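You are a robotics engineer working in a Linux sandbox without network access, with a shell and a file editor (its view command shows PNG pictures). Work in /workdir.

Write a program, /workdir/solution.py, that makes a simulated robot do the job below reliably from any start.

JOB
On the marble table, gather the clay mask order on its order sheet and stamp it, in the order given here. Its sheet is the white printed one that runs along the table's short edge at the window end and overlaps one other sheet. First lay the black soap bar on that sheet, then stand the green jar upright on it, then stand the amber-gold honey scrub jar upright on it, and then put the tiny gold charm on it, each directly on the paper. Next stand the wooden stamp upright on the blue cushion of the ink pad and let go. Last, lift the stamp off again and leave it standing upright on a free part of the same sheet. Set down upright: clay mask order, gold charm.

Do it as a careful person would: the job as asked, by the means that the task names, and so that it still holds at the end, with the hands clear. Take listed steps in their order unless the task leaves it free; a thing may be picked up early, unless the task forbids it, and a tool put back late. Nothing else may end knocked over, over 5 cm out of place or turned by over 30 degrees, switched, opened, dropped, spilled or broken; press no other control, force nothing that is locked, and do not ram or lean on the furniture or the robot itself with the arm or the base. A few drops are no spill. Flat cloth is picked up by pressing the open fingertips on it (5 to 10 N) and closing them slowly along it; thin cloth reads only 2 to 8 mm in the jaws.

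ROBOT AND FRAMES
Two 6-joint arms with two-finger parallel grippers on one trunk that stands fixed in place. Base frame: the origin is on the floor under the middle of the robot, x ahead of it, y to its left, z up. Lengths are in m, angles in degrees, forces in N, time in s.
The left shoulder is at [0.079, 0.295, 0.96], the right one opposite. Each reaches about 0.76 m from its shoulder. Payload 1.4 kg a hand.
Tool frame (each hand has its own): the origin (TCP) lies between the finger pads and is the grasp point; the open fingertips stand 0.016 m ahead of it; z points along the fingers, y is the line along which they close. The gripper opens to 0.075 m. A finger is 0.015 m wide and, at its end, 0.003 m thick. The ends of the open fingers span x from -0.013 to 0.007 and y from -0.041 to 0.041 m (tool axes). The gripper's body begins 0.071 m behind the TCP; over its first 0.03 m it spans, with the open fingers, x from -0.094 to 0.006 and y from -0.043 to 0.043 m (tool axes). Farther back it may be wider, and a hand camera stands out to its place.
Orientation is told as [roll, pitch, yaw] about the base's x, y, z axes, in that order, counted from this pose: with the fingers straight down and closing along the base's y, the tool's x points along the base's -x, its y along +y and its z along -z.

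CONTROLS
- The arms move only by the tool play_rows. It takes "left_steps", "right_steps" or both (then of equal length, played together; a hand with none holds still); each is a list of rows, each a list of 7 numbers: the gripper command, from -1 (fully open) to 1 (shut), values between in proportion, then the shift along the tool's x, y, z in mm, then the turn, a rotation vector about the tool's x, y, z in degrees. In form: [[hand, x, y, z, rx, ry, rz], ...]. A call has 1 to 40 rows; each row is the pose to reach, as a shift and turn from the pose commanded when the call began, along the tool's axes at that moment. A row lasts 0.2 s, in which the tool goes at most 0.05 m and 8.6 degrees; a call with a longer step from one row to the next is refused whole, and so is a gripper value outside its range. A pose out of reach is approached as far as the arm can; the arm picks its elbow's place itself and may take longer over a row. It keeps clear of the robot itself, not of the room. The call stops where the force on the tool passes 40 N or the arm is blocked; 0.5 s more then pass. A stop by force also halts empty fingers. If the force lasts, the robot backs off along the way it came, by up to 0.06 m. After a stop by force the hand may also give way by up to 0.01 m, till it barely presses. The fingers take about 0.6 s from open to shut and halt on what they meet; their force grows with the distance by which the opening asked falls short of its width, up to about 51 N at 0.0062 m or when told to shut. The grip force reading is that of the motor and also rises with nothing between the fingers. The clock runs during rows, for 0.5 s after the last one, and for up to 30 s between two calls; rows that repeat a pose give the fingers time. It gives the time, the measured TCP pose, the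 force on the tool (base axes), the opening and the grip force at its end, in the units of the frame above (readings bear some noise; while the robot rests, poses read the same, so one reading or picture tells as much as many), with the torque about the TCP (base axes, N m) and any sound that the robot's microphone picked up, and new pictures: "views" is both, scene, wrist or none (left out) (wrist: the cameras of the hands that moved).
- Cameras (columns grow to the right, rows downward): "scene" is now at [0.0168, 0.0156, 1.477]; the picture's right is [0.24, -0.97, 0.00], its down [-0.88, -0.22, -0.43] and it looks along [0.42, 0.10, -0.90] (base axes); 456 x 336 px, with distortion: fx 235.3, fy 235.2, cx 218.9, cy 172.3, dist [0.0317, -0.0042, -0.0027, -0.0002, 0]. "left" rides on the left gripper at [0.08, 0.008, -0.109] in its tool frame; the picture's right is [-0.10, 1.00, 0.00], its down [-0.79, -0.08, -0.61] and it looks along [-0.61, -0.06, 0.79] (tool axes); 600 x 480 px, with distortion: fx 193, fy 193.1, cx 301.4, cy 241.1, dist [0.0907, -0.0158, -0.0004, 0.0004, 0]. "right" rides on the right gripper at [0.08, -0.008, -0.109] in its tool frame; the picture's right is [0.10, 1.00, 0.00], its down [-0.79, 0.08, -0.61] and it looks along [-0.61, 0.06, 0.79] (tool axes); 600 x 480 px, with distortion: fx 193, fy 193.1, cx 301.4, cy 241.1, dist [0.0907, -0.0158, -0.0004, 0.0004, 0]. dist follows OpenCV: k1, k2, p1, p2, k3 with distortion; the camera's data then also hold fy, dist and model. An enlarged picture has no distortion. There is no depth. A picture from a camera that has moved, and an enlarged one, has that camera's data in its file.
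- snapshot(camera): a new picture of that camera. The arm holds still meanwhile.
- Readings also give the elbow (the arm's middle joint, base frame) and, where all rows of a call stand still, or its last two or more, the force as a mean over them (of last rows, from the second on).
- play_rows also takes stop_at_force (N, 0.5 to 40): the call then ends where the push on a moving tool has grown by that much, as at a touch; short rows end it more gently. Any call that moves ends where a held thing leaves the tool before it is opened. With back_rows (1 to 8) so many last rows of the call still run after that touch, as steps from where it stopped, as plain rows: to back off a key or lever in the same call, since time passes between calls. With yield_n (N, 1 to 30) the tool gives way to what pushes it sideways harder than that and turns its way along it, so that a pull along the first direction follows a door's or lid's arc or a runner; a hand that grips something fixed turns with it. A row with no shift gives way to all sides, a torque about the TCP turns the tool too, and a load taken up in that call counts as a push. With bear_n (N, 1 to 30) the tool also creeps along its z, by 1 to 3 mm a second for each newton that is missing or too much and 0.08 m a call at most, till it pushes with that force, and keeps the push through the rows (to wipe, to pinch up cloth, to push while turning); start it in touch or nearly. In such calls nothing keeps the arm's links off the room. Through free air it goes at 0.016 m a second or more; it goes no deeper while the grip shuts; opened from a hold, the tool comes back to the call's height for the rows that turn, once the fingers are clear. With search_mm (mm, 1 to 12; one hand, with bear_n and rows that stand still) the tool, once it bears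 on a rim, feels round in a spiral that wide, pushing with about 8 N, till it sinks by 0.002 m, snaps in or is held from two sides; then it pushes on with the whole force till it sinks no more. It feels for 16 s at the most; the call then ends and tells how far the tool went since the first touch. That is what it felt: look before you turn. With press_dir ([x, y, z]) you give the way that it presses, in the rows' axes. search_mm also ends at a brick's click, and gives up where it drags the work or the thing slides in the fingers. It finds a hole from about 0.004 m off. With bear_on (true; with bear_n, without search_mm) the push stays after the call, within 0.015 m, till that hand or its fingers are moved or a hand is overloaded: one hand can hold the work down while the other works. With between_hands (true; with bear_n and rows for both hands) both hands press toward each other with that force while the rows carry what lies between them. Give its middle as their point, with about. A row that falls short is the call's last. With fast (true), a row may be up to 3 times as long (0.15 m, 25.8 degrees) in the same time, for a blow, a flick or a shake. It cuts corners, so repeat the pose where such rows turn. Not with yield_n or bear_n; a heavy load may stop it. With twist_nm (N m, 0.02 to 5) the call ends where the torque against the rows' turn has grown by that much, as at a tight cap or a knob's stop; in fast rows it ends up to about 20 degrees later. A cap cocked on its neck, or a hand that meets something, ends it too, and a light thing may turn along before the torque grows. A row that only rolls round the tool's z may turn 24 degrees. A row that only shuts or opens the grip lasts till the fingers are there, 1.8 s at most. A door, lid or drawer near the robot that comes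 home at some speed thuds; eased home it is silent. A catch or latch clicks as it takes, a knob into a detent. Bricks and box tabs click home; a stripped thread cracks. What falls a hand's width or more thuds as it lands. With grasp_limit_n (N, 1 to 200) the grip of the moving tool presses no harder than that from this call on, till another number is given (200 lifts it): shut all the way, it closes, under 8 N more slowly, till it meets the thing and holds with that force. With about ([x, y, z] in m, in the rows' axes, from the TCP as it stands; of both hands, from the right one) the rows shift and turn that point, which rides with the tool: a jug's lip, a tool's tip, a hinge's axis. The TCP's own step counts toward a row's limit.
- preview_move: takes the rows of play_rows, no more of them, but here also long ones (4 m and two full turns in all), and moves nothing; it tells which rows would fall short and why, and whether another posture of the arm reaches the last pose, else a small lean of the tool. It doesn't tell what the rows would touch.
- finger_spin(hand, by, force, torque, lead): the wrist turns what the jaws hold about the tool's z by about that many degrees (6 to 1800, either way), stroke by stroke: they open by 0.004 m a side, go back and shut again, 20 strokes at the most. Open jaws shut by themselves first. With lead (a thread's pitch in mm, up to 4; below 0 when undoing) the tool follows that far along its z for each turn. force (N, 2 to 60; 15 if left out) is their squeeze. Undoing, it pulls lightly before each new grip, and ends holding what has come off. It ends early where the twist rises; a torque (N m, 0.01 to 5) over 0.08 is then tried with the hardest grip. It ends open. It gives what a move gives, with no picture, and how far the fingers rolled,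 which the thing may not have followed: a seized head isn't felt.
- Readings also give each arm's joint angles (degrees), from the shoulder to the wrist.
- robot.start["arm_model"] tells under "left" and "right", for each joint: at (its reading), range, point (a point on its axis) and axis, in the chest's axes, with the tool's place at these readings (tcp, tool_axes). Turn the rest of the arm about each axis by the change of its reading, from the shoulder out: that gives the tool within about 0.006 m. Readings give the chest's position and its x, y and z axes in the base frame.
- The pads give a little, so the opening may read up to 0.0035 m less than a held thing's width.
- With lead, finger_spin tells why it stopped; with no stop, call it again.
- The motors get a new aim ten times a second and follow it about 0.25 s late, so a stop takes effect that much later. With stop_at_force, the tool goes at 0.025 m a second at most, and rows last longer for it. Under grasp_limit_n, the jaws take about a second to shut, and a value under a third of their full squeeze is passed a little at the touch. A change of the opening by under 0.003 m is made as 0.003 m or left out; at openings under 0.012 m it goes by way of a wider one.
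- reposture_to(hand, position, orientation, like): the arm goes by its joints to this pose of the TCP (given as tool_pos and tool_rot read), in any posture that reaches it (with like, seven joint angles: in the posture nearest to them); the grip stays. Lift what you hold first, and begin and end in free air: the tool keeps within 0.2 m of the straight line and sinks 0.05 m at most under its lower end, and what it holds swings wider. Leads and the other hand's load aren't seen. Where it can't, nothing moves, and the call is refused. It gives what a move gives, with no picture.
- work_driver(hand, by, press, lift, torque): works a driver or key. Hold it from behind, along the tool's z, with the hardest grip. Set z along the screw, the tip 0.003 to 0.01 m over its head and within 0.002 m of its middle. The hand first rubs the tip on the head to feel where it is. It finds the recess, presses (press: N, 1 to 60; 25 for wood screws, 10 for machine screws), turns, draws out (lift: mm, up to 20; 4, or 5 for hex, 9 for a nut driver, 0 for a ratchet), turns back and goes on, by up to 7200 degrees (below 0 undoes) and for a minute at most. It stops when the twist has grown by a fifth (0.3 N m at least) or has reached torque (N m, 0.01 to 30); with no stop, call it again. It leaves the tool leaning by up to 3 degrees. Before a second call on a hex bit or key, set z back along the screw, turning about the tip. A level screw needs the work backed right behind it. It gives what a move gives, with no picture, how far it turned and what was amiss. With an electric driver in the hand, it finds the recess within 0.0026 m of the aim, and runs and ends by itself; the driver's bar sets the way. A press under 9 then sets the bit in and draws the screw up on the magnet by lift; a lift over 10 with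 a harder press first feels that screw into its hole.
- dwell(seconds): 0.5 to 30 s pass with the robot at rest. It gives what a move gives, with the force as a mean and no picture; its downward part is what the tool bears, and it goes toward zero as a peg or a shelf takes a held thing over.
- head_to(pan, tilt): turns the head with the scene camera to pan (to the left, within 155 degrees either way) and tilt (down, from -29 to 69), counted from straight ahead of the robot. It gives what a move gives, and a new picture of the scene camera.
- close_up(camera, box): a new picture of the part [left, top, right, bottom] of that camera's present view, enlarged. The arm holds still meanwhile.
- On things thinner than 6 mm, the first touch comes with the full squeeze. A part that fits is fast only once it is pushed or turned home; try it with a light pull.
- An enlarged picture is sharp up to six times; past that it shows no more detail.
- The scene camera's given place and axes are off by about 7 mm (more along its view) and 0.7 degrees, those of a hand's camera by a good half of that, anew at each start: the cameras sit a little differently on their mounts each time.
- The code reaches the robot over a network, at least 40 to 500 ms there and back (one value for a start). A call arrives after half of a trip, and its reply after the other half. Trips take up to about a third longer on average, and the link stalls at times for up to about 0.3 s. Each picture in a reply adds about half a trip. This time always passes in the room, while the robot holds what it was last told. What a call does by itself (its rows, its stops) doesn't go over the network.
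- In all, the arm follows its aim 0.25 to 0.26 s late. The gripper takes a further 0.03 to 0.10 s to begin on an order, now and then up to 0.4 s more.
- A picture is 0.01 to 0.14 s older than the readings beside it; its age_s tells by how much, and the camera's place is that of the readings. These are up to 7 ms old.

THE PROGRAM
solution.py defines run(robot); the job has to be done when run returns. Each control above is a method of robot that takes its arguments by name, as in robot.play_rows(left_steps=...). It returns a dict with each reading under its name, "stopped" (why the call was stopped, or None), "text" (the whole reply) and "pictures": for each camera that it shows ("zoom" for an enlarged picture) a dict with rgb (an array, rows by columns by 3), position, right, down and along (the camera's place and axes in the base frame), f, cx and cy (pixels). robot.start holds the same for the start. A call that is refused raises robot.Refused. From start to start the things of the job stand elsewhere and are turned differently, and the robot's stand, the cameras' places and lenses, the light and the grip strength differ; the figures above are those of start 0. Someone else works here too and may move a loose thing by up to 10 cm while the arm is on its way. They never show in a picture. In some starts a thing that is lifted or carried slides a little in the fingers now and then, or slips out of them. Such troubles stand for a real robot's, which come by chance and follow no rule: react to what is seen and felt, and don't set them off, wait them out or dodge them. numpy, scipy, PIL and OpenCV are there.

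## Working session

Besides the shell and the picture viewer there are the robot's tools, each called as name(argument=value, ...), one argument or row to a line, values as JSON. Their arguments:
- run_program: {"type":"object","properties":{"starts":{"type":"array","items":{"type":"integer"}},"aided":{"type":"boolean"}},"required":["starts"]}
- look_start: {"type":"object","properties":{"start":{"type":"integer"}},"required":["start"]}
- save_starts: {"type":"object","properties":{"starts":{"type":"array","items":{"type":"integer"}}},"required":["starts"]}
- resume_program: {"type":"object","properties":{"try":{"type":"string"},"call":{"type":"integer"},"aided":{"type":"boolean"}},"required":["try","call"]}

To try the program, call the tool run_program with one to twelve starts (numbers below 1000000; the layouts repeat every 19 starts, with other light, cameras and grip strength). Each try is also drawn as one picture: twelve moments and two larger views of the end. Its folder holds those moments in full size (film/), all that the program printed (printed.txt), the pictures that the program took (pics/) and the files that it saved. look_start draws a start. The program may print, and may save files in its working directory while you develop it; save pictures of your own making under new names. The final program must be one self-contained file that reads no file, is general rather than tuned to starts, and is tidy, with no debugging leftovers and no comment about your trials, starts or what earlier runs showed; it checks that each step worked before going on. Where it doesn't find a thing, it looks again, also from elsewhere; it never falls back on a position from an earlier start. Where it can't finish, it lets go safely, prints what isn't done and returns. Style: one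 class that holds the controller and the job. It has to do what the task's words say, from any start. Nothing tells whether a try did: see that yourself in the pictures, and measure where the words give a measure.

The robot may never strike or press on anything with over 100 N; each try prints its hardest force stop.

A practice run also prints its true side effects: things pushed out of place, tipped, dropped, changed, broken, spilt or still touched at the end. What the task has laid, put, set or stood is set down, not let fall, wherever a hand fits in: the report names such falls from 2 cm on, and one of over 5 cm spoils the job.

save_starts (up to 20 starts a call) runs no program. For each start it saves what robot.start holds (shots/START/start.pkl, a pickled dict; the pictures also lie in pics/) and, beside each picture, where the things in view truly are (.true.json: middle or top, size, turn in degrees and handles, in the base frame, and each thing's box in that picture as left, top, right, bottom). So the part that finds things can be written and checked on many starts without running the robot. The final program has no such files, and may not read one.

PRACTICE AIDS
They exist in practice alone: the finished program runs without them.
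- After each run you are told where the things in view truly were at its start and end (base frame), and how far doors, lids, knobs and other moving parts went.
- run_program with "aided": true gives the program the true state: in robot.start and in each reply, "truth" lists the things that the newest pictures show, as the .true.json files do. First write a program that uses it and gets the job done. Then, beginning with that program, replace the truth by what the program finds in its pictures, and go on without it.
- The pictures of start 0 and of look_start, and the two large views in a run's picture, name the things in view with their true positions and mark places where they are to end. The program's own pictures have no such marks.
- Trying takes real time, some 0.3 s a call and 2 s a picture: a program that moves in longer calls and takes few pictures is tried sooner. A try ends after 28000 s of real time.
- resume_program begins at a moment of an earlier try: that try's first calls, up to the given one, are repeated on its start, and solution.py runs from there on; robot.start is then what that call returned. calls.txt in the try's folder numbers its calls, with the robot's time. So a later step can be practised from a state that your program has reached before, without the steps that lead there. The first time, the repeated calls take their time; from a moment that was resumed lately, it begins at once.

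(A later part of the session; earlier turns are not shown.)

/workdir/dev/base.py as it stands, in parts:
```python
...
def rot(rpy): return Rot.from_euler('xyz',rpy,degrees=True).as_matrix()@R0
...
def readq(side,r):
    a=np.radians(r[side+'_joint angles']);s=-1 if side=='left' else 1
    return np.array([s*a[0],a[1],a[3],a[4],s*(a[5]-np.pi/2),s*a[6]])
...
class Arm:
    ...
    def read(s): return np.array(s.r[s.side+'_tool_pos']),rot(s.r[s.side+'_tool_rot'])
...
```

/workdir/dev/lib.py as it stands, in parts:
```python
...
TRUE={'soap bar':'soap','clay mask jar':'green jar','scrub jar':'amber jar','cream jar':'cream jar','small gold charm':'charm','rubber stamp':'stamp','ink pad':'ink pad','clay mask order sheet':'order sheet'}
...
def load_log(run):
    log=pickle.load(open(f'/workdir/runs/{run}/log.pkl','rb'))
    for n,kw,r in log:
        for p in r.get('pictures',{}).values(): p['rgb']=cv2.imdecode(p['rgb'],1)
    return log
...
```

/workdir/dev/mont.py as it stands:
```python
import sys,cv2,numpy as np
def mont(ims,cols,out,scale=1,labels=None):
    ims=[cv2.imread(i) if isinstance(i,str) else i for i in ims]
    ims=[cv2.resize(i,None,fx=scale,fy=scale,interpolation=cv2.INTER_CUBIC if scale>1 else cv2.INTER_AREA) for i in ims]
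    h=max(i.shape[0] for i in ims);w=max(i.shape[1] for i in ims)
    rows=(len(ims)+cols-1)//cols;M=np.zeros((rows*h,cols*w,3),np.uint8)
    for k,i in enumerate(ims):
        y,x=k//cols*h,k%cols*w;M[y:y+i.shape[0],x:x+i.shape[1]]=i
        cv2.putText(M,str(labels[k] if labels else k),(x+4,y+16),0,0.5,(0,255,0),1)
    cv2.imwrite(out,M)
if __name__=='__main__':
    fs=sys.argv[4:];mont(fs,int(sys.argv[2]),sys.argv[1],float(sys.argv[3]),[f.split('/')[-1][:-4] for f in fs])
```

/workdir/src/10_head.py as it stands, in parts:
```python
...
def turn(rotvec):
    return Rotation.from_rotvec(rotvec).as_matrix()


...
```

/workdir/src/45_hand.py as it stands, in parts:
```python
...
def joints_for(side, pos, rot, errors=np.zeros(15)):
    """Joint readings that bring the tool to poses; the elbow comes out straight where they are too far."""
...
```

```bash
cd /workdir && cut -c1-230 runs/010_start24/notes.txt; tail -12 runs/010_start19/notes.txt | cut -c1-230; ls runs/010_start24/pics | wc -l; wc -l src/*
```

```text
[23] PLAN soap right cost 3.0 tilt 40 to [589.38 -72.28]
[25]  look 0.91 [0.57 0.26 0.15] [0.55 1.1  0.2 ] {'table': (0.9, 145), 'other': (0.8, 18), 'soap': (0.9, 117)} [ 0.2  -0.26]
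[27]  look 0.85 [ 0.16 -0.11 -0.08] [ 0.74 -0.8   0.25] {'table': (0.8, 123), 'order': (0.9, 27), 'soap': (0.9, 101)} [ 0.34 -0.68]
[29]   at soap [-0.35 -0.2  -0.8 ] F [-2.7, -1.0, 1.3] w 0.075 0.1
[31]   grip soap [-1.29  0.51 -2.97] F [-5.8, -1.0, 1.7] w 0.0552 20.6
[35]  look 0.81 [-0.33  0.05 -0.33] [ 1.07 -2.72 -3.39] {'table': (0.7, 110), 'order': (1.0, 139), 'other': (0.3, 38), 'place': (0.8, 40), 'green': (0.9, 89), 'cream': (0.9, 28), 'stamp': (0.8, 71), 'charm': (0.8, 13)} 
[38]   touch 0.004 [ 1.81 -0.59 -1.07] F [-3.5, -1.4, 2.3] w 0.0547 26.4
[39]   touch 0.008 [ 2.34  0.69 -0.71] F [0.3, -0.1, 3.0] w 0.0547 26.7
[39]   down soap [ 2.34  0.69 -0.71] F [0.3, -0.1, 3.0] w 0.0547 26.7
[41]   open soap [ 4.98  1.28 -0.41] F [0.1, -0.2, 0.4] w 0.0747 0.1
[49] PLAN green jar left cost 0.4 tilt 27 to [531.11 -11.81]
[51]  look 0.82 [0.53 0.36 0.07] [-0.62  4.63 -2.87] {'table': (0.8, 115), 'order': (1.0, 71), 'other': (0.5, 120), 'green': (0.9, 132), 'amber': (1.0, 86), 'soap': (1.0, 68), 'charm': (1.0, 6)} [ 0.28 -0.79]
[53]  look 0.85 [ 0.04 -0.05 -0.03] [ 0.89  0.59 -0.58] {'table': (0.9, 93), 'order': (1.0, 61), 'other': (0.5, 91), 'green': (0.8, 115), 'amber': (1.0, 129), 'soap': (1.0, 61), 'charm': (1.0, 4)} [-0.74  0.17]
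[55]   at green jar [-1.11  0.6  -3.29] F [-0.3, -0.7, 1.2] w 0.075 0.1
[57]   grip green jar [-1.45  1.22 -5.38] F [1.0, -1.2, 0.8] w 0.0522 21.6
[61]  look 0.68 [-0.27 -0.03 -0.34] [-0.41 -1.56  1.26] {'table': (0.8, 94), 'order': (0.9, 57), 'other': (0.4, 130), 'place': (0.9, 33), 'amber': (0.7, 103), 'charm': (0.6, 7)} 
[64]   touch 0.004 [ 3.29 -0.75 -0.39] F [0.6, 0.0, 0.8] w 0.0522 21.2
[65]   touch 0.008 [ 4.01 -1.74 -0.86] F [-1.2, 0.4, 2.9] w 0.0522 20.5
[65]   down green jar [ 4.01 -1.74 -0.86] F [-1.2, 0.4, 2.9] w 0.0522 20.5
[67]   open green jar [ 6.95 -2.95  0.25] F [0.0, -0.3, 0.3] w 0.075 0.0
[75] PLAN amber jar left cost 0.6 tilt 14 to [525.02 115.61]
[77]  look 0.8 [-0.08 -0.09  0.41] [ 0.73  0.   -1.01] {'table': (0.8, 113), 'order': (1.0, 139), 'other': (0.5, 98), 'place': (1.0, 50), 'ink p': (0.8, 125), 'green': (0.6, 72), 'amber': (0.8, 131), 'soap': (0.8, 17), 'charm': (1
[79]  look 0.77 [ 0.1  -0.14  0.12] [1.21 0.96 0.71] {'table': (0.7, 87), 'order': (1.0, 127), 'other': (0.5, 86), 'place': (0.9, 38), 'ink p': (0.7, 174), 'green': (0.6, 38), 'amber': (0.8, 132), 'soap': (0.7, 11), 'charm': (1.0,
[81]   at amber jar [-0.76  0.56 -1.99] F [1.8, -1.0, 1.4] w 0.075 0.1
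[83]   grip amber jar [-0.73 -0.03 -1.73] F [0.8, 0.1, 1.1] w 0.0524 21.7
[87]  look 0.88 [-0.43 -0.23 -0.39] [ 0.29 -3.06  1.29] {'table': (0.8, 98), 'order': (1.0, 183), 'other': (1.0, 24), 'place': (0.9, 111), 'ink p': (0.8, 37), 'green': (0.6, 57), 'soap': (0.5, 2), 'stamp': (0.8, 106), 'charm': (1.
[90]   touch 0.004 [-0.   -0.4  -1.32] F [-0.2, -0.3, 1.5] w 0.0524 21.6
[91]   touch 0.008 [ 0.3  -0.4  -1.83] F [2.2, -2.1, 3.3] w 0.0524 21.2
[91]   down amber jar [ 0.3  -0.4  -1.83] F [2.2, -2.1, 3.3] w 0.0524 21.2
[93]   open amber jar [-0.71 -0.62 -1.37] F [-6.0, 1.6, -0.3] w 0.075 0.1
[101] PLAN charm right cost 1.0 tilt 39 to [490.14  65.35]
[103]  look 0.89 [ 0.08 -0.31  0.18] [0.1  2.27 1.7 ] {'table': (0.9, 206), 'order': (1.0, 138), 'other': (0.7, 37), 'place': (1.0, 81), 'green': (0.8, 98), 'amber': (0.8, 92), 'cream': (0.0, 2), 'soap': (1.0, 66), 'stamp': (0.8, 
[105]  look 0.87 [-0.    0.02  0.16] [ 0.17  0.83 -0.15] {'table': (0.9, 221), 'order': (1.0, 114), 'other': (0.6, 19), 'place': (1.0, 48), 'green': (0.9, 93), 'amber': (0.8, 90), 'soap': (0.9, 41), 'stamp': (0.5, 37), 'charm': (1
[108]   at charm [ 0.57 -0.43 -1.2 ] F [-2.2, -0.5, 2.1] w 0.0317 0.0
[110]   grip charm [ 1.91 -0.34 -0.36] F [-1.0, 0.3, 2.3] w 0.0067 7.1
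[114]  look 0.87 [-0.47 -0.11 -0.18] [ 1.35 -3.57 -1.9 ] {'table': (0.8, 137), 'order': (1.0, 63), 'other': (0.7, 105), 'place': (0.9, 55), 'ink p': (1.0, 54), 'green': (1.0, 174), 'amber': (0.7, 68), 'cream': (0.8, 61), 'soap': (
[117]   touch 0.004 [3.01 1.15 0.88] F [-1.3, 0.2, 2.8] w 0.006 13.0
[117]   down charm [3.01 1.15 0.88] F [-1.3, 0.2, 2.8] w 0.006 13.0
[119]   open charm [ 2.88 -0.53 -0.41] F [-2.7, -2.8, 2.1] w 0.032 0.1
[127] PLAN stamp left cost 2.0 tilt 14 to [289.5   47.44]
[129]  look 0.82 [-0.02  0.02  0.23] [2.35 2.42 2.55] {'table': (0.8, 79), 'order': (1.0, 78), 'other': (0.7, 41), 'place': (1.0, 146), 'ink p': (0.7, 253), 'green': (0.0, 6), 'amber': (0.8, 56), 'cream': (1.0, 84), 'soap': (0.0, 
[131]  look 0.83 [-0.16  0.07  0.02] [0.03 0.25 0.03] {'table': (0.9, 76), 'order': (0.9, 72), 'other': (0.9, 35), 'place': (0.9, 138), 'ink p': (0.7, 239), 'amber': (0.9, 52), 'cream': (1.0, 99), 'soap': (0.0, 6), 'stamp': (0.9, 
[133]   at stamp [-1.01  0.05 -1.24] F [4.1, -0.3, 1.1] w 0.055 0.1
[135]   grip stamp [-1.32  0.35 -1.73] F [-0.9, 0.5, 1.9] w 0.0274 21.2
[139]  look 0.52 [ 0.47  0.15 -0.04] [-1.42  1.11 -2.27] {'table': (0.6, 52), 'order': (0.9, 60), 'other': (0.8, 24), 'place': (1.0, 77), 'ink p': (0.2, 263), 'amber': (0.8, 76), 'soap': (0.7, 6), 'charm': (0.8, 8)} 
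[142]   touch 0.004 [-0.01  0.33 -1.47] F [-1.5, 0.1, 1.3] w 0.0274 21.0
[143]   touch 0.008 [ 0.15  0.86 -5.26] F [-0.4, -0.2, 2.1] w 0.0274 21.6
[144]   touch 0.012 [ 0.26  0.47 -5.78] F [0.5, -0.1, 6.3] w 0.0274 21.2
[144]   down stamp [ 0.26  0.47 -5.78] F [0.5, -0.1, 6.3] w 0.0274 21.2
[146]   open stamp [ 0.12  1.67 -7.29] F [1.3, -2.7, 0.7] w 0.0552 0.3
[79]  look 0.84 [ 0.07 -0.06  0.04] [ 0.69 -0.09 -0.19] {'table': (0.7, 97), 'order': (1.0, 131), 'other': (0.5, 73), 'place': (1.0, 64), 'ink p': (0.9, 181), 'amber': (0.8, 127), 'soap': (0.9, 19), 'stamp': (0.9, 17), 'charm': (0
[81]   at amber jar [ 0.11  0.44 -1.28] F [0.8, -0.9, 1.6] w 0.0746 0.1
[83]   grip amber jar [ 0.3   1.43 -2.37] F [2.6, -2.5, 1.4] w 0.0515 25.8
[87]  look 0.83 [-0.35  0.24 -0.48] [-0.24 -1.99  0.32] {'table': (0.8, 105), 'order': (1.0, 169), 'other': (0.0, 13), 'place': (0.9, 105), 'ink p': (0.6, 48), 'green': (0.7, 91), 'soap': (0.7, 9), 'stamp': (0.8, 68)} 
[90]   touch 0.004 [ 1.36  0.63 -0.53] F [1.2, -1.1, 2.1] w 0.0515 25.6
[91]   touch 0.008 [ 1.45  0.54 -0.93] F [2.9, -1.1, 3.6] w 0.0515 25.3
[91]   down amber jar [ 1.45  0.54 -0.93] F [2.9, -1.1, 3.6] w 0.0515 25.3
[93]   open amber jar [ 1.94  1.93 -2.63] F [2.7, -0.4, 0.4] w 0.0746 0.0
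[101] PLAN charm right cost 1.8 tilt 46 to [481.58 159.81]
[103]  look 0.18 [-0.66  0.25  0.31] [-3.04 -1.61 -7.38] {'table': (0.3, 128), 'order': (0.0, 94), 'other': (0.1, 81), 'place': (0.1, 71), 'green': (0.2, 138), 'amber': (0.6, 62), 'cream': (0.4, 45), 'soap': (0.1, 139), 'stamp': (
[111] PLAN charm right cost 2.0 tilt 45 to [472.21  83.54]
[113]  look 0.87 [ 0.21  0.03 -0.12] [-7.46 -2.14 -0.03] {'table': (0.8, 115), 'order': (1.0, 140), 'other': (0.8, 50), 'place': (0.9, 49), 'green': (0.9, 112), 'amber': (0.8, 53), 'cream': (0.7, 47), 'soap': (0.9, 107), 'stamp': 
150
   74 src/10_head.py
  100 src/20_shapes.py
  244 src/30_vision.py
  165 src/40_find.py
  115 src/45_hand.py
  176 src/50_plan.py
  358 src/60_job.py
 1232 total
```

View /workdir/runs/010_start24/film.png

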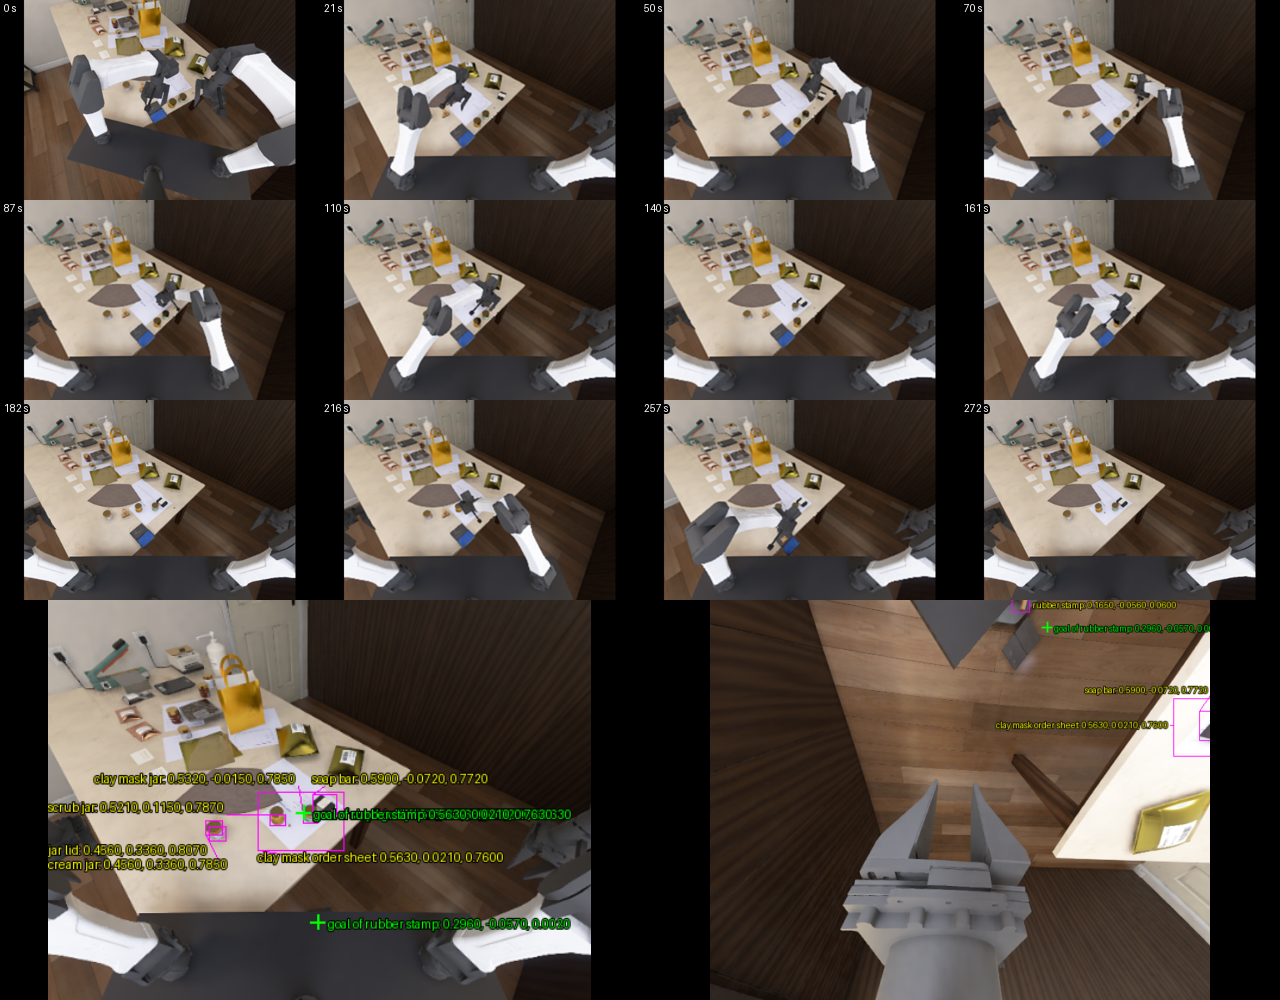

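```bash
cd /workdir && cat > dev/track.py <<'EOF'
exec(open('/workdir/dev/lib.py').read())
log=load_log(sys.argv[1]);last={}
for i,(n,kw,r) in enumerate(log):
    for t in r.get('truth',[]):
        k=t['name']+('_top' if 'top' in t else '')
        if k not in TRUE and k!='ink pad_top': continue
        if len(sys.argv)>2 and not any(a in k for a in sys.argv[2:]): continue
        v=np.r_[np.array(t.get('centre',t.get('top')))*1000,t.get('yaw',0),t.get('tilt',0)]
        if k not in last or np.abs(v-last[k]).max()>1.5: print(i,r['clock'],n,k,v.round().tolist());last[k]=v
EOF
python3 dev/track.py 010_start24 ink stamp charm; ls runs/010_start24/pics | tail -32 | grep png | tr '\n' ' '; sed -n 130,140p runs/010_start24/calls.txt | cut -c1-200
```

```text
0 0.0 start small gold charm [539.0, -172.0, 769.0, 177.0, 0.0]
0 0.0 start rubber stamp [469.0, 210.0, 798.0, -58.0, 0.0]
0 0.0 start ink pad_top [286.0, 47.0, 774.0, -45.0, 0.0]
0 0.0 start ink pad [312.0, 73.0, 768.0, -45.0, 0.0]
110 203.9 play_rows small gold charm [542.0, -173.0, 769.0, 170.0, 0.0]
112 206.6 play_rows small gold charm [542.0, -173.0, 846.0, 169.0, 2.0]
113 211.3 play_rows small gold charm [493.0, 63.0, 844.0, -173.0, 2.0]
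115 214.6 play_rows small gold charm [488.0, 65.0, 780.0, -172.0, 2.0]
116 215.9 play_rows small gold charm [492.0, 67.0, 775.0, -172.0, 2.0]
117 217.5 play_rows small gold charm [493.0, 67.0, 769.0, -172.0, 1.0]
137 249.5 play_rows rubber stamp [468.0, 210.0, 811.0, -58.0, 0.0]
138 253.9 play_rows rubber stamp [287.0, 48.0, 811.0, -45.0, 1.0]
138 253.9 play_rows ink pad_top [248.0, 17.0, 764.0, -45.0, 0.0]
138 253.9 play_rows ink pad [274.0, 43.0, 769.0, -45.0, 18.0]
140 255.8 play_rows rubber stamp [283.0, 47.0, 820.0, -45.0, 1.0]
140 255.8 play_rows ink pad_top [246.0, 12.0, 750.0, -45.0, 0.0]
140 255.8 play_rows ink pad [269.0, 35.0, 766.0, -45.0, 35.0]
141 257.0 play_rows rubber stamp [283.0, 47.0, 818.0, -45.0, 1.0]
141 257.0 play_rows ink pad_top [245.0, 12.0, 753.0, -45.0, 0.0]
141 257.0 play_rows ink pad [269.0, 36.0, 766.0, -45.0, 31.0]
142 258.6 play_rows rubber stamp [284.0, 47.0, 808.0, -45.0, 1.0]
142 258.6 play_rows ink pad_top [245.0, 12.0, 765.0, -45.0, 0.0]
142 258.6 play_rows ink pad [271.0, 37.0, 768.0, -45.0, 13.0]
143 260.0 play_rows rubber stamp [284.0, 48.0, 805.0, -46.0, 1.0]
143 260.0 play_rows ink pad_top [246.0, 12.0, 770.0, -45.0, 0.0]
143 260.0 play_rows ink pad [271.0, 38.0, 768.0, -45.0, 5.0]
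146 262.8 play_rows rubber stamp [277.0, 40.0, 813.0, -46.0, 10.0]
146 262.8 play_rows ink pad_top [245.0, 12.0, 754.0, -45.0, 0.0]
146 262.8 play_rows ink pad [269.0, 36.0, 767.0, -45.0, 30.0]
148 265.2 play_rows rubber stamp [165.0, -56.0, 60.0, -48.0, 89.0]
148 265.2 play_rows ink pad_top [297.0, -57.0, 12.0, 8.0, 0.0]
149 271.1 play_rows ink pad_top [296.0, -57.0, 2.0, 8.0, 0.0]
150_zoom.png 151_zoom.png 152_zoom.png 153_zoom.png 155_left.png 157_left.png 161_zoom.png 163_zoom.png 166_left.png 173_zoom.png 175_zoom.png 179_scene.png 180_zoom.png 181_zoom.png 182_zoom.png 183_zoom.png 130 241.2 s play_rows
131 241.3 s snapshot
132 243.8 s play_rows
133 245.1 s play_rows
134 245.2 s close_up
135 247.9 s play_rows
136 248.0 s close_up
137 249.5 s play_rows
138 253.9 s play_rows
139 254.1 s snapshot
140 255.8 s play_rows
```

```bash
cd /workdir && python3 dev/mont.py v/a.png 3 1 runs/010_start24/pics/{155_left,157_left,166_left,173_zoom,175_zoom,152_zoom}.png
```

```text
(no output)
```

View /workdir/v/a.png

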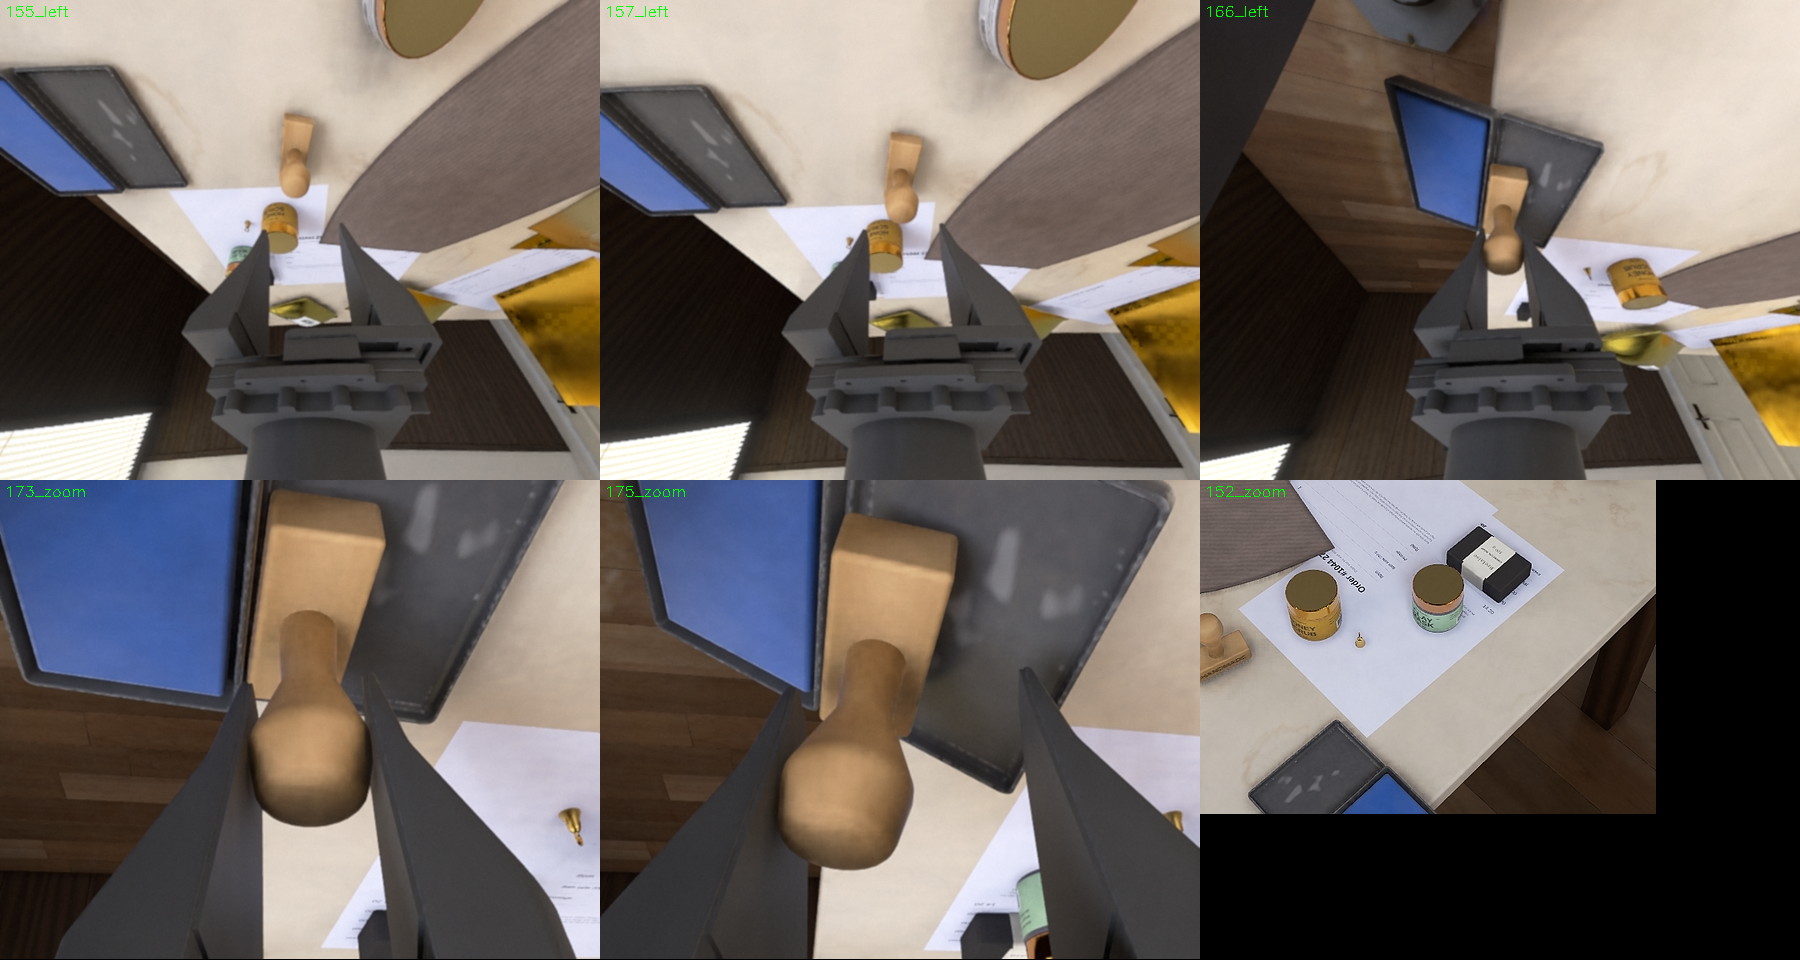

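```bash
cd /workdir && cat > dev/t11.py <<'EOF'
exec(open('/workdir/dev/lib.py').read())
np.set_printoptions(precision=2)
log=load_log('010_start19')
for i in range(110,len(log)):
    n,kw,r=log[i];print(i,n,r['right_tool_pos'],r['right_joint angles'],np.array(kw.get('right_steps',[0]))[[0,-1]])
EOF
python3 dev/t11.py; tail -3 runs/010_start19/notes.txt | cut -c200-; python3 dev/mont.py v/a.png 4 0.8 $(ls runs/010_start24/pics/*_zoom.png | awk -F/ '{n=substr($4,1,3)+0; if(n>=126&&n<=146)print}') $(ls runs/010_start24/pics/*_zoom.png | awk -F/ '{n=substr($4,1,3)+0; if((n>=33&&n<=49)||(n>=62&&n<=80))print}')
```

```text
 'soap': (0.1, 139), 'stamp': (0.1, 67), 'charm': (0.0, 16)} [0. 0.]

, 'soap': (0.9, 107), 'stamp': (0.8, 62), 'charm': (1.0, 12)} [0.04 0.27]Traceback (most recent call last):
  File "/workdir/dev/t11.py", line 5, in <module>
    n,kw,r=log[i];print(i,n,r['right_tool_pos'],r['right_joint angles'],np.array(kw.get('right_steps',[0]))[[0,-1]])
                            ~^^^^^^^^^^^^^^^^^^
KeyError: 'right_tool_pos'
```

View /workdir/v/a.png

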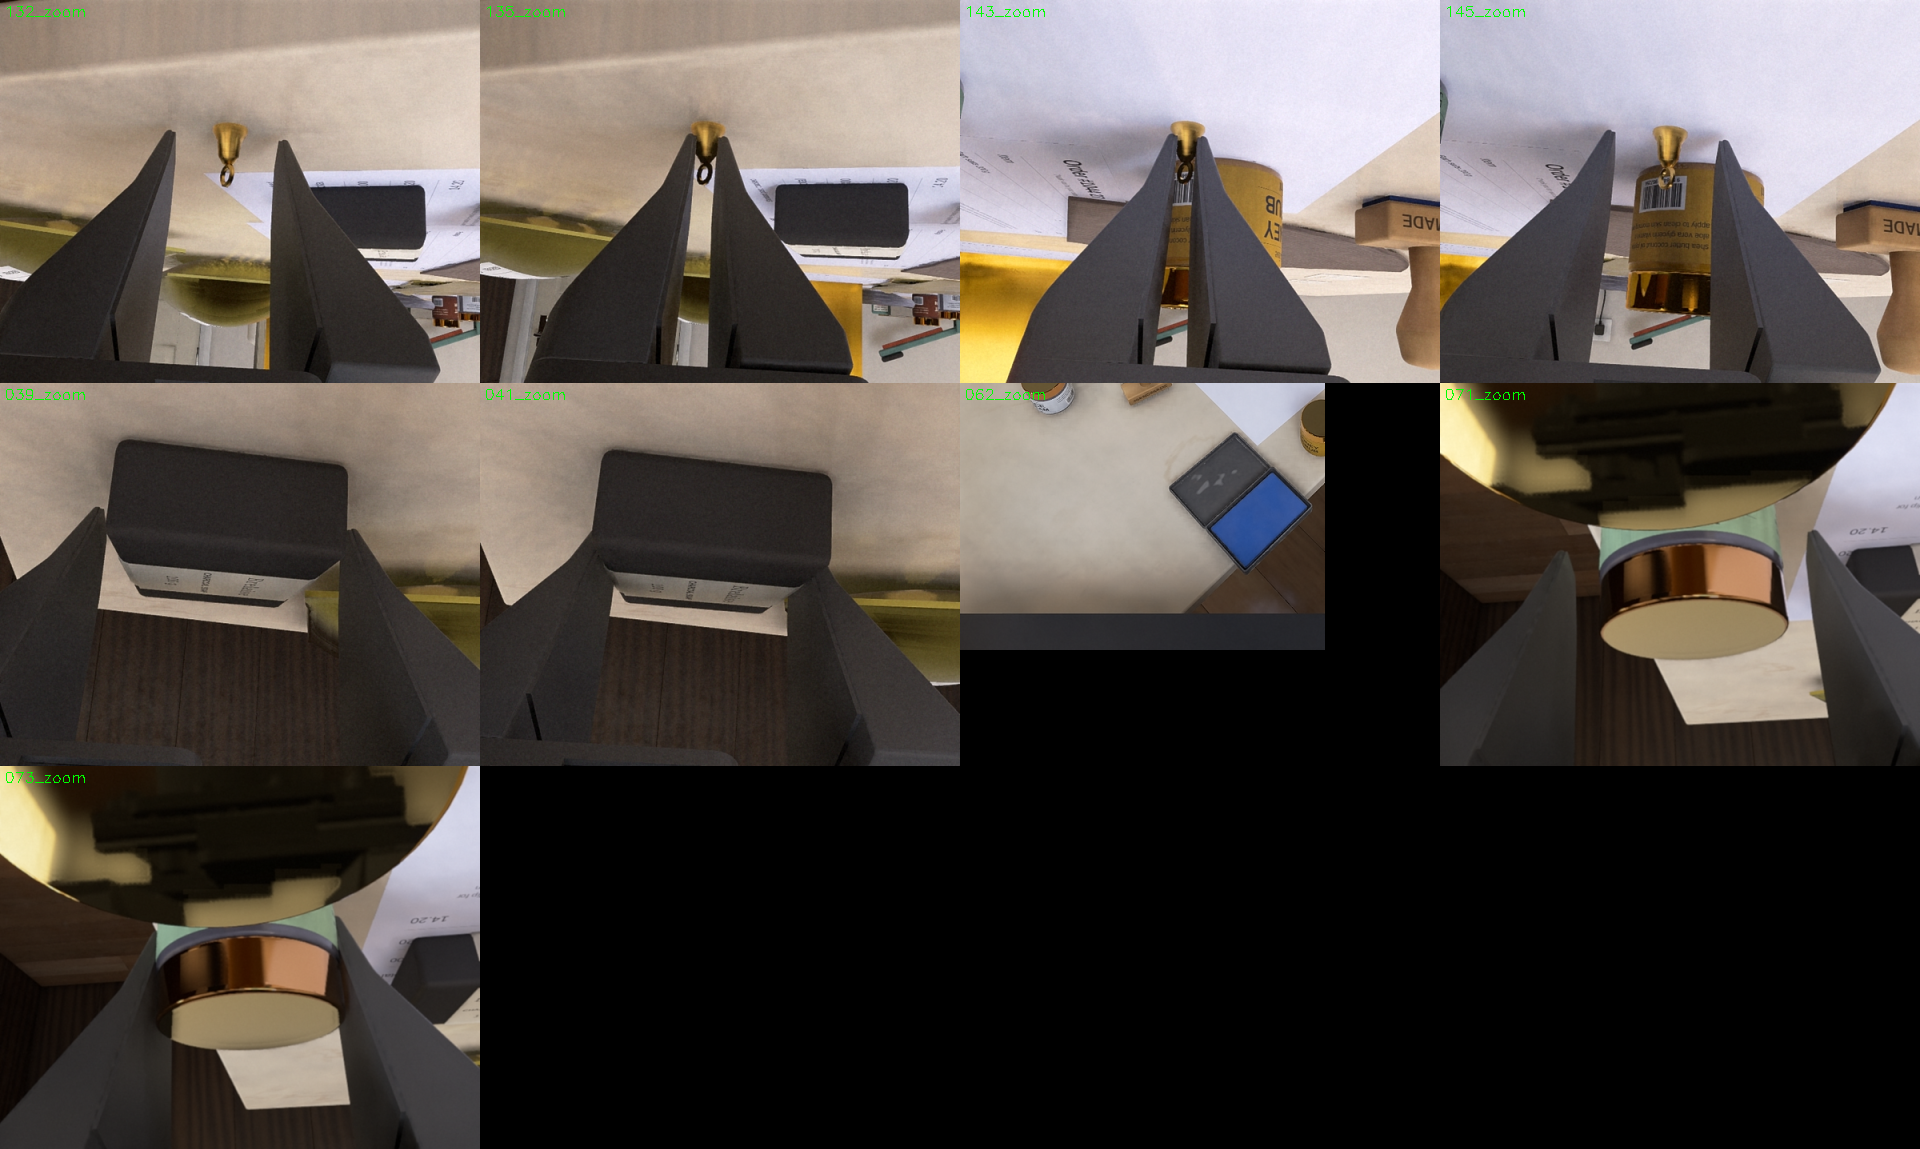

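```bash
cd /workdir && cat > dev/t11.py <<'EOF'
exec(open('/workdir/dev/lib.py').read())
np.set_printoptions(precision=2)
log=load_log('010_start19')
for i in range(100,len(log)):
    n,kw,r=log[i]
    if n=='play_rows': print(i,n,r['right_tool_pos'],r['right_joint angles'],np.array(kw.get('right_steps',[0]))[[0,-1]].tolist()[0],r['text'][-100:] if 'short' in r['text'] else '')
    elif i==103: print(r.keys(),r['text'])
EOF
python3 dev/t11.py | cut -c1-300
```

```text
102 play_rows [0.6573, -0.0459, 0.8946] [17.8, 70.4, 0.0, 24.0, 42.6, 62.6, -26.8] [0.1466666666666666, -13.148848134567004, 7.615018754423776, 1.7686181896943431, -1.0443329195887818, -1.2926573276299993, -1.5476492308730077] 
dict_keys(['stopped', 'text', 'taken', 'truth', 'pictures']) taken
104 play_rows [0.6473, -0.0502, 0.8601] [17.8, 72.5, 0.0, 25.3, 43.7, 62.7, -26.8] [0.1466666666666666, 0.02535217164433287, -0.0003095984998450759, 0.02226716558154785, -0.0008214063639387255, 0.0016091684297369396, 0.0009575817443892372] 
105 play_rows [0.6252, -0.0596, 0.8675] [17.8, 70.2, 0.0, 25.9, 50.9, 63.7, -26.4] [0.1466666666666666, 27.531582878692483, 7.3671796271238, 6.816323778993087, -1.4649626511982972, 4.513532363844017, 2.5179092818748154] 
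106 play_rows [0.2152, -0.4991, 1.0165] [-48.8, 6.3, 0.0, 90.0, 84.5, 94.2, -2.7] [0.1466666666666666, -1.0929491995600298, -8.448993744226906, -9.566087813502312, 1.104488817381752, -0.27272758418619947, 0.9099833355124244] 
112 play_rows [0.6415, -0.0555, 0.8565] [17.7, 71.0, 0.0, 28.4, 43.8, 63.9, -25.7] [0.1466666666666666, -12.975934062436831, 7.082067751328332, 1.5559327353230108, -1.0206922257998585, -1.258086027160828, -2.049629956621012] 
```

```bash
cd /workdir && cat > dev/t11.py <<'EOF'
exec(open('/workdir/dev/lib.py').read())
import base
np.set_printoptions(precision=1,floatmode='fixed',sign=' ')
log=load_log(sys.argv[1]);s=sys.argv[2];r=log[0][2];p=np.array(r[s+'_tool_pos']);R=base.rot(r[s+'_tool_rot'])
for i,(n,kw,r) in enumerate(log):
    if s+'_steps' in kw:
        row=np.array(kw[s+'_steps'][-1]);p=p+R@row[1:4]/1000;R=R@turn(np.radians(row[4:]))
        q=joints_for(s,p,R)
        if int(sys.argv[3])<=i<=int(sys.argv[4]): print(i,r['clock'],len(kw[s+'_steps']),np.degrees(q),np.degrees(q-base.readq(s,r)),(p-r[s+'_tool_pos'])*1000,r[s+'_force'],[l for l in r['text'].split('\n') if not l.startswith(('left','right','clock','chest','head'))])
EOF
python3 dev/t11.py 010_start19 right 24 120
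```

```text
24 69.9 27 [ 16.0  38.1  84.0   9.7   6.5  12.1] [ 0.2  0.6 -0.1 -0.9  0.0  0.1] [ 2.1  2.4 -3.3] [-6.8, -2.7, 0.8] []
26 73.9 12 [16.2 44.6 92.5 -4.6  7.0 11.3] [ 0.1  0.8  0.7 -1.1  0.3 -0.4] [-2.6 -0.1 -9.5] [-0.3, -0.3, 1.6] []
28 76.7 6 [16.2 48.1 93.2 -9.0  7.2 11.8] [ 0.1  0.8  0.3 -0.5  0.2  0.1] [-2.6 -0.1 -8.2] [0.2, -0.4, 2.1] []
29 78.2 3 [16.1 48.7 91.8 -9.2  7.0 12.0] [ 0.1  0.5 -0.1 -0.5  0.1  0.2] [ 0.5  0.8 -3.4] [-3.4, -0.8, 2.4] []
31 81.0 3 [16.1 48.7 91.8 -9.2  7.0 12.0] [ 0.1  0.6 -0.1 -0.3  0.0  0.2] [-0.5  0.7 -4.7] [-2.6, -0.9, 0.8] []
33 83.7 6 [16.1 42.3 90.4 -2.5  7.0 12.0] [ 0.1 -1.4 -1.0 -0.3  0.0  0.2] [  8.9   3.5  20.8] [0.1, -0.1, -4.6] []
34 87.0 12 [27.2 53.5 72.7  5.9 -8.3 -3.6] [ 0.0  0.3 -0.7 -0.2 -0.5 -0.3] [ 2.2  3.6  2.8] [-6.7, -3.8, 0.1] []
36 89.7 5 [27.6 56.0 72.0  2.3 -8.6 -2.6] [ 0.3  0.4 -0.4 -1.3 -0.1  0.4] [ 2.6  5.7  1.5] [-5.2, -3.2, 0.8] []
37 91.3 4 [27.8 56.8 73.7  1.0 -7.5 -2.5] [ 0.3  0.5  0.0 -1.2  0.3  0.1] [ 0.8  3.2 -2.8] [0.3, -0.5, 0.8] []
38 93.2 5 [27.8 58.0 74.0 -0.4 -7.5 -2.5] [ 0.2  1.0  0.0 -0.5  0.3  0.1] [-2.0  1.0 -9.5] [-0.2, -0.8, 2.1] []
39 94.7 3 [27.8 58.5 74.1 -0.9 -7.5 -2.5] [ 0.2  1.3  0.0 -0.0  0.3  0.1] [ -4.2  -0.4 -13.3] [-4.1, -3.0, 2.7] []
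41 96.8 3 [27.9 57.6 74.9 -2.2 -7.2 -2.2] [ 0.3  0.4  0.1  0.0  0.3  0.2] [-2.3  1.2 -5.3] [1.3, -0.5, 1.2] []
43 100.4 11 [27.9 46.3 66.6 14.5 -6.9 -2.0] [ 0.3 -1.1  0.1 -0.3  0.3  0.2] [  0.3   2.6  11.7] [5.3, 2.4, -2.4] []
44 107.9 33 [-50.4   5.3  94.0  79.7   0.6  -4.9] [-0.2 -0.4  0.2  0.1  0.2 -0.1] [-2.0  0.2  0.9] [4.6, -3.1, 1.1] []
102 221.6 33 [ 18.1  72.0  20.0  43.7 -27.9 -27.0] [ 0.3  1.6 -4.0  1.1 -0.5 -0.2] [ 2.6  5.1  5.9] [-29.5, -9.3, -4.1] []
104 224.4 3 [ 18.1  72.0  20.0  43.7 -27.9 -27.0] [ 0.3 -0.5 -5.3  0.0 -0.6 -0.2] [ 12.6   9.4  40.3] [10.6, 3.1, -0.4] []
105 226.1 4 [ 18.0  72.2  17.2  53.3 -26.7 -26.6] [ 0.2  2.0 -8.7  2.4 -0.4 -0.2] [ 11.1   7.5  27.8] [-3.9, -0.8, -1.2] []
106 233.6 33 [-50.4   5.3  94.0  79.7   0.6  -4.3] [-1.6 -1.0  4.0 -4.8 -3.6 -1.6] [  4.2  -1.5 -15.1] [3.5, -1.4, 2.3] []
112 248.0 34 [ 18.3  75.1  17.2  47.4 -26.8 -26.3] [  0.6   4.1 -11.2   3.6  -0.7  -0.6] [  9.7  12.2  20.2] [-4.3, -1.9, -0.9] []
```

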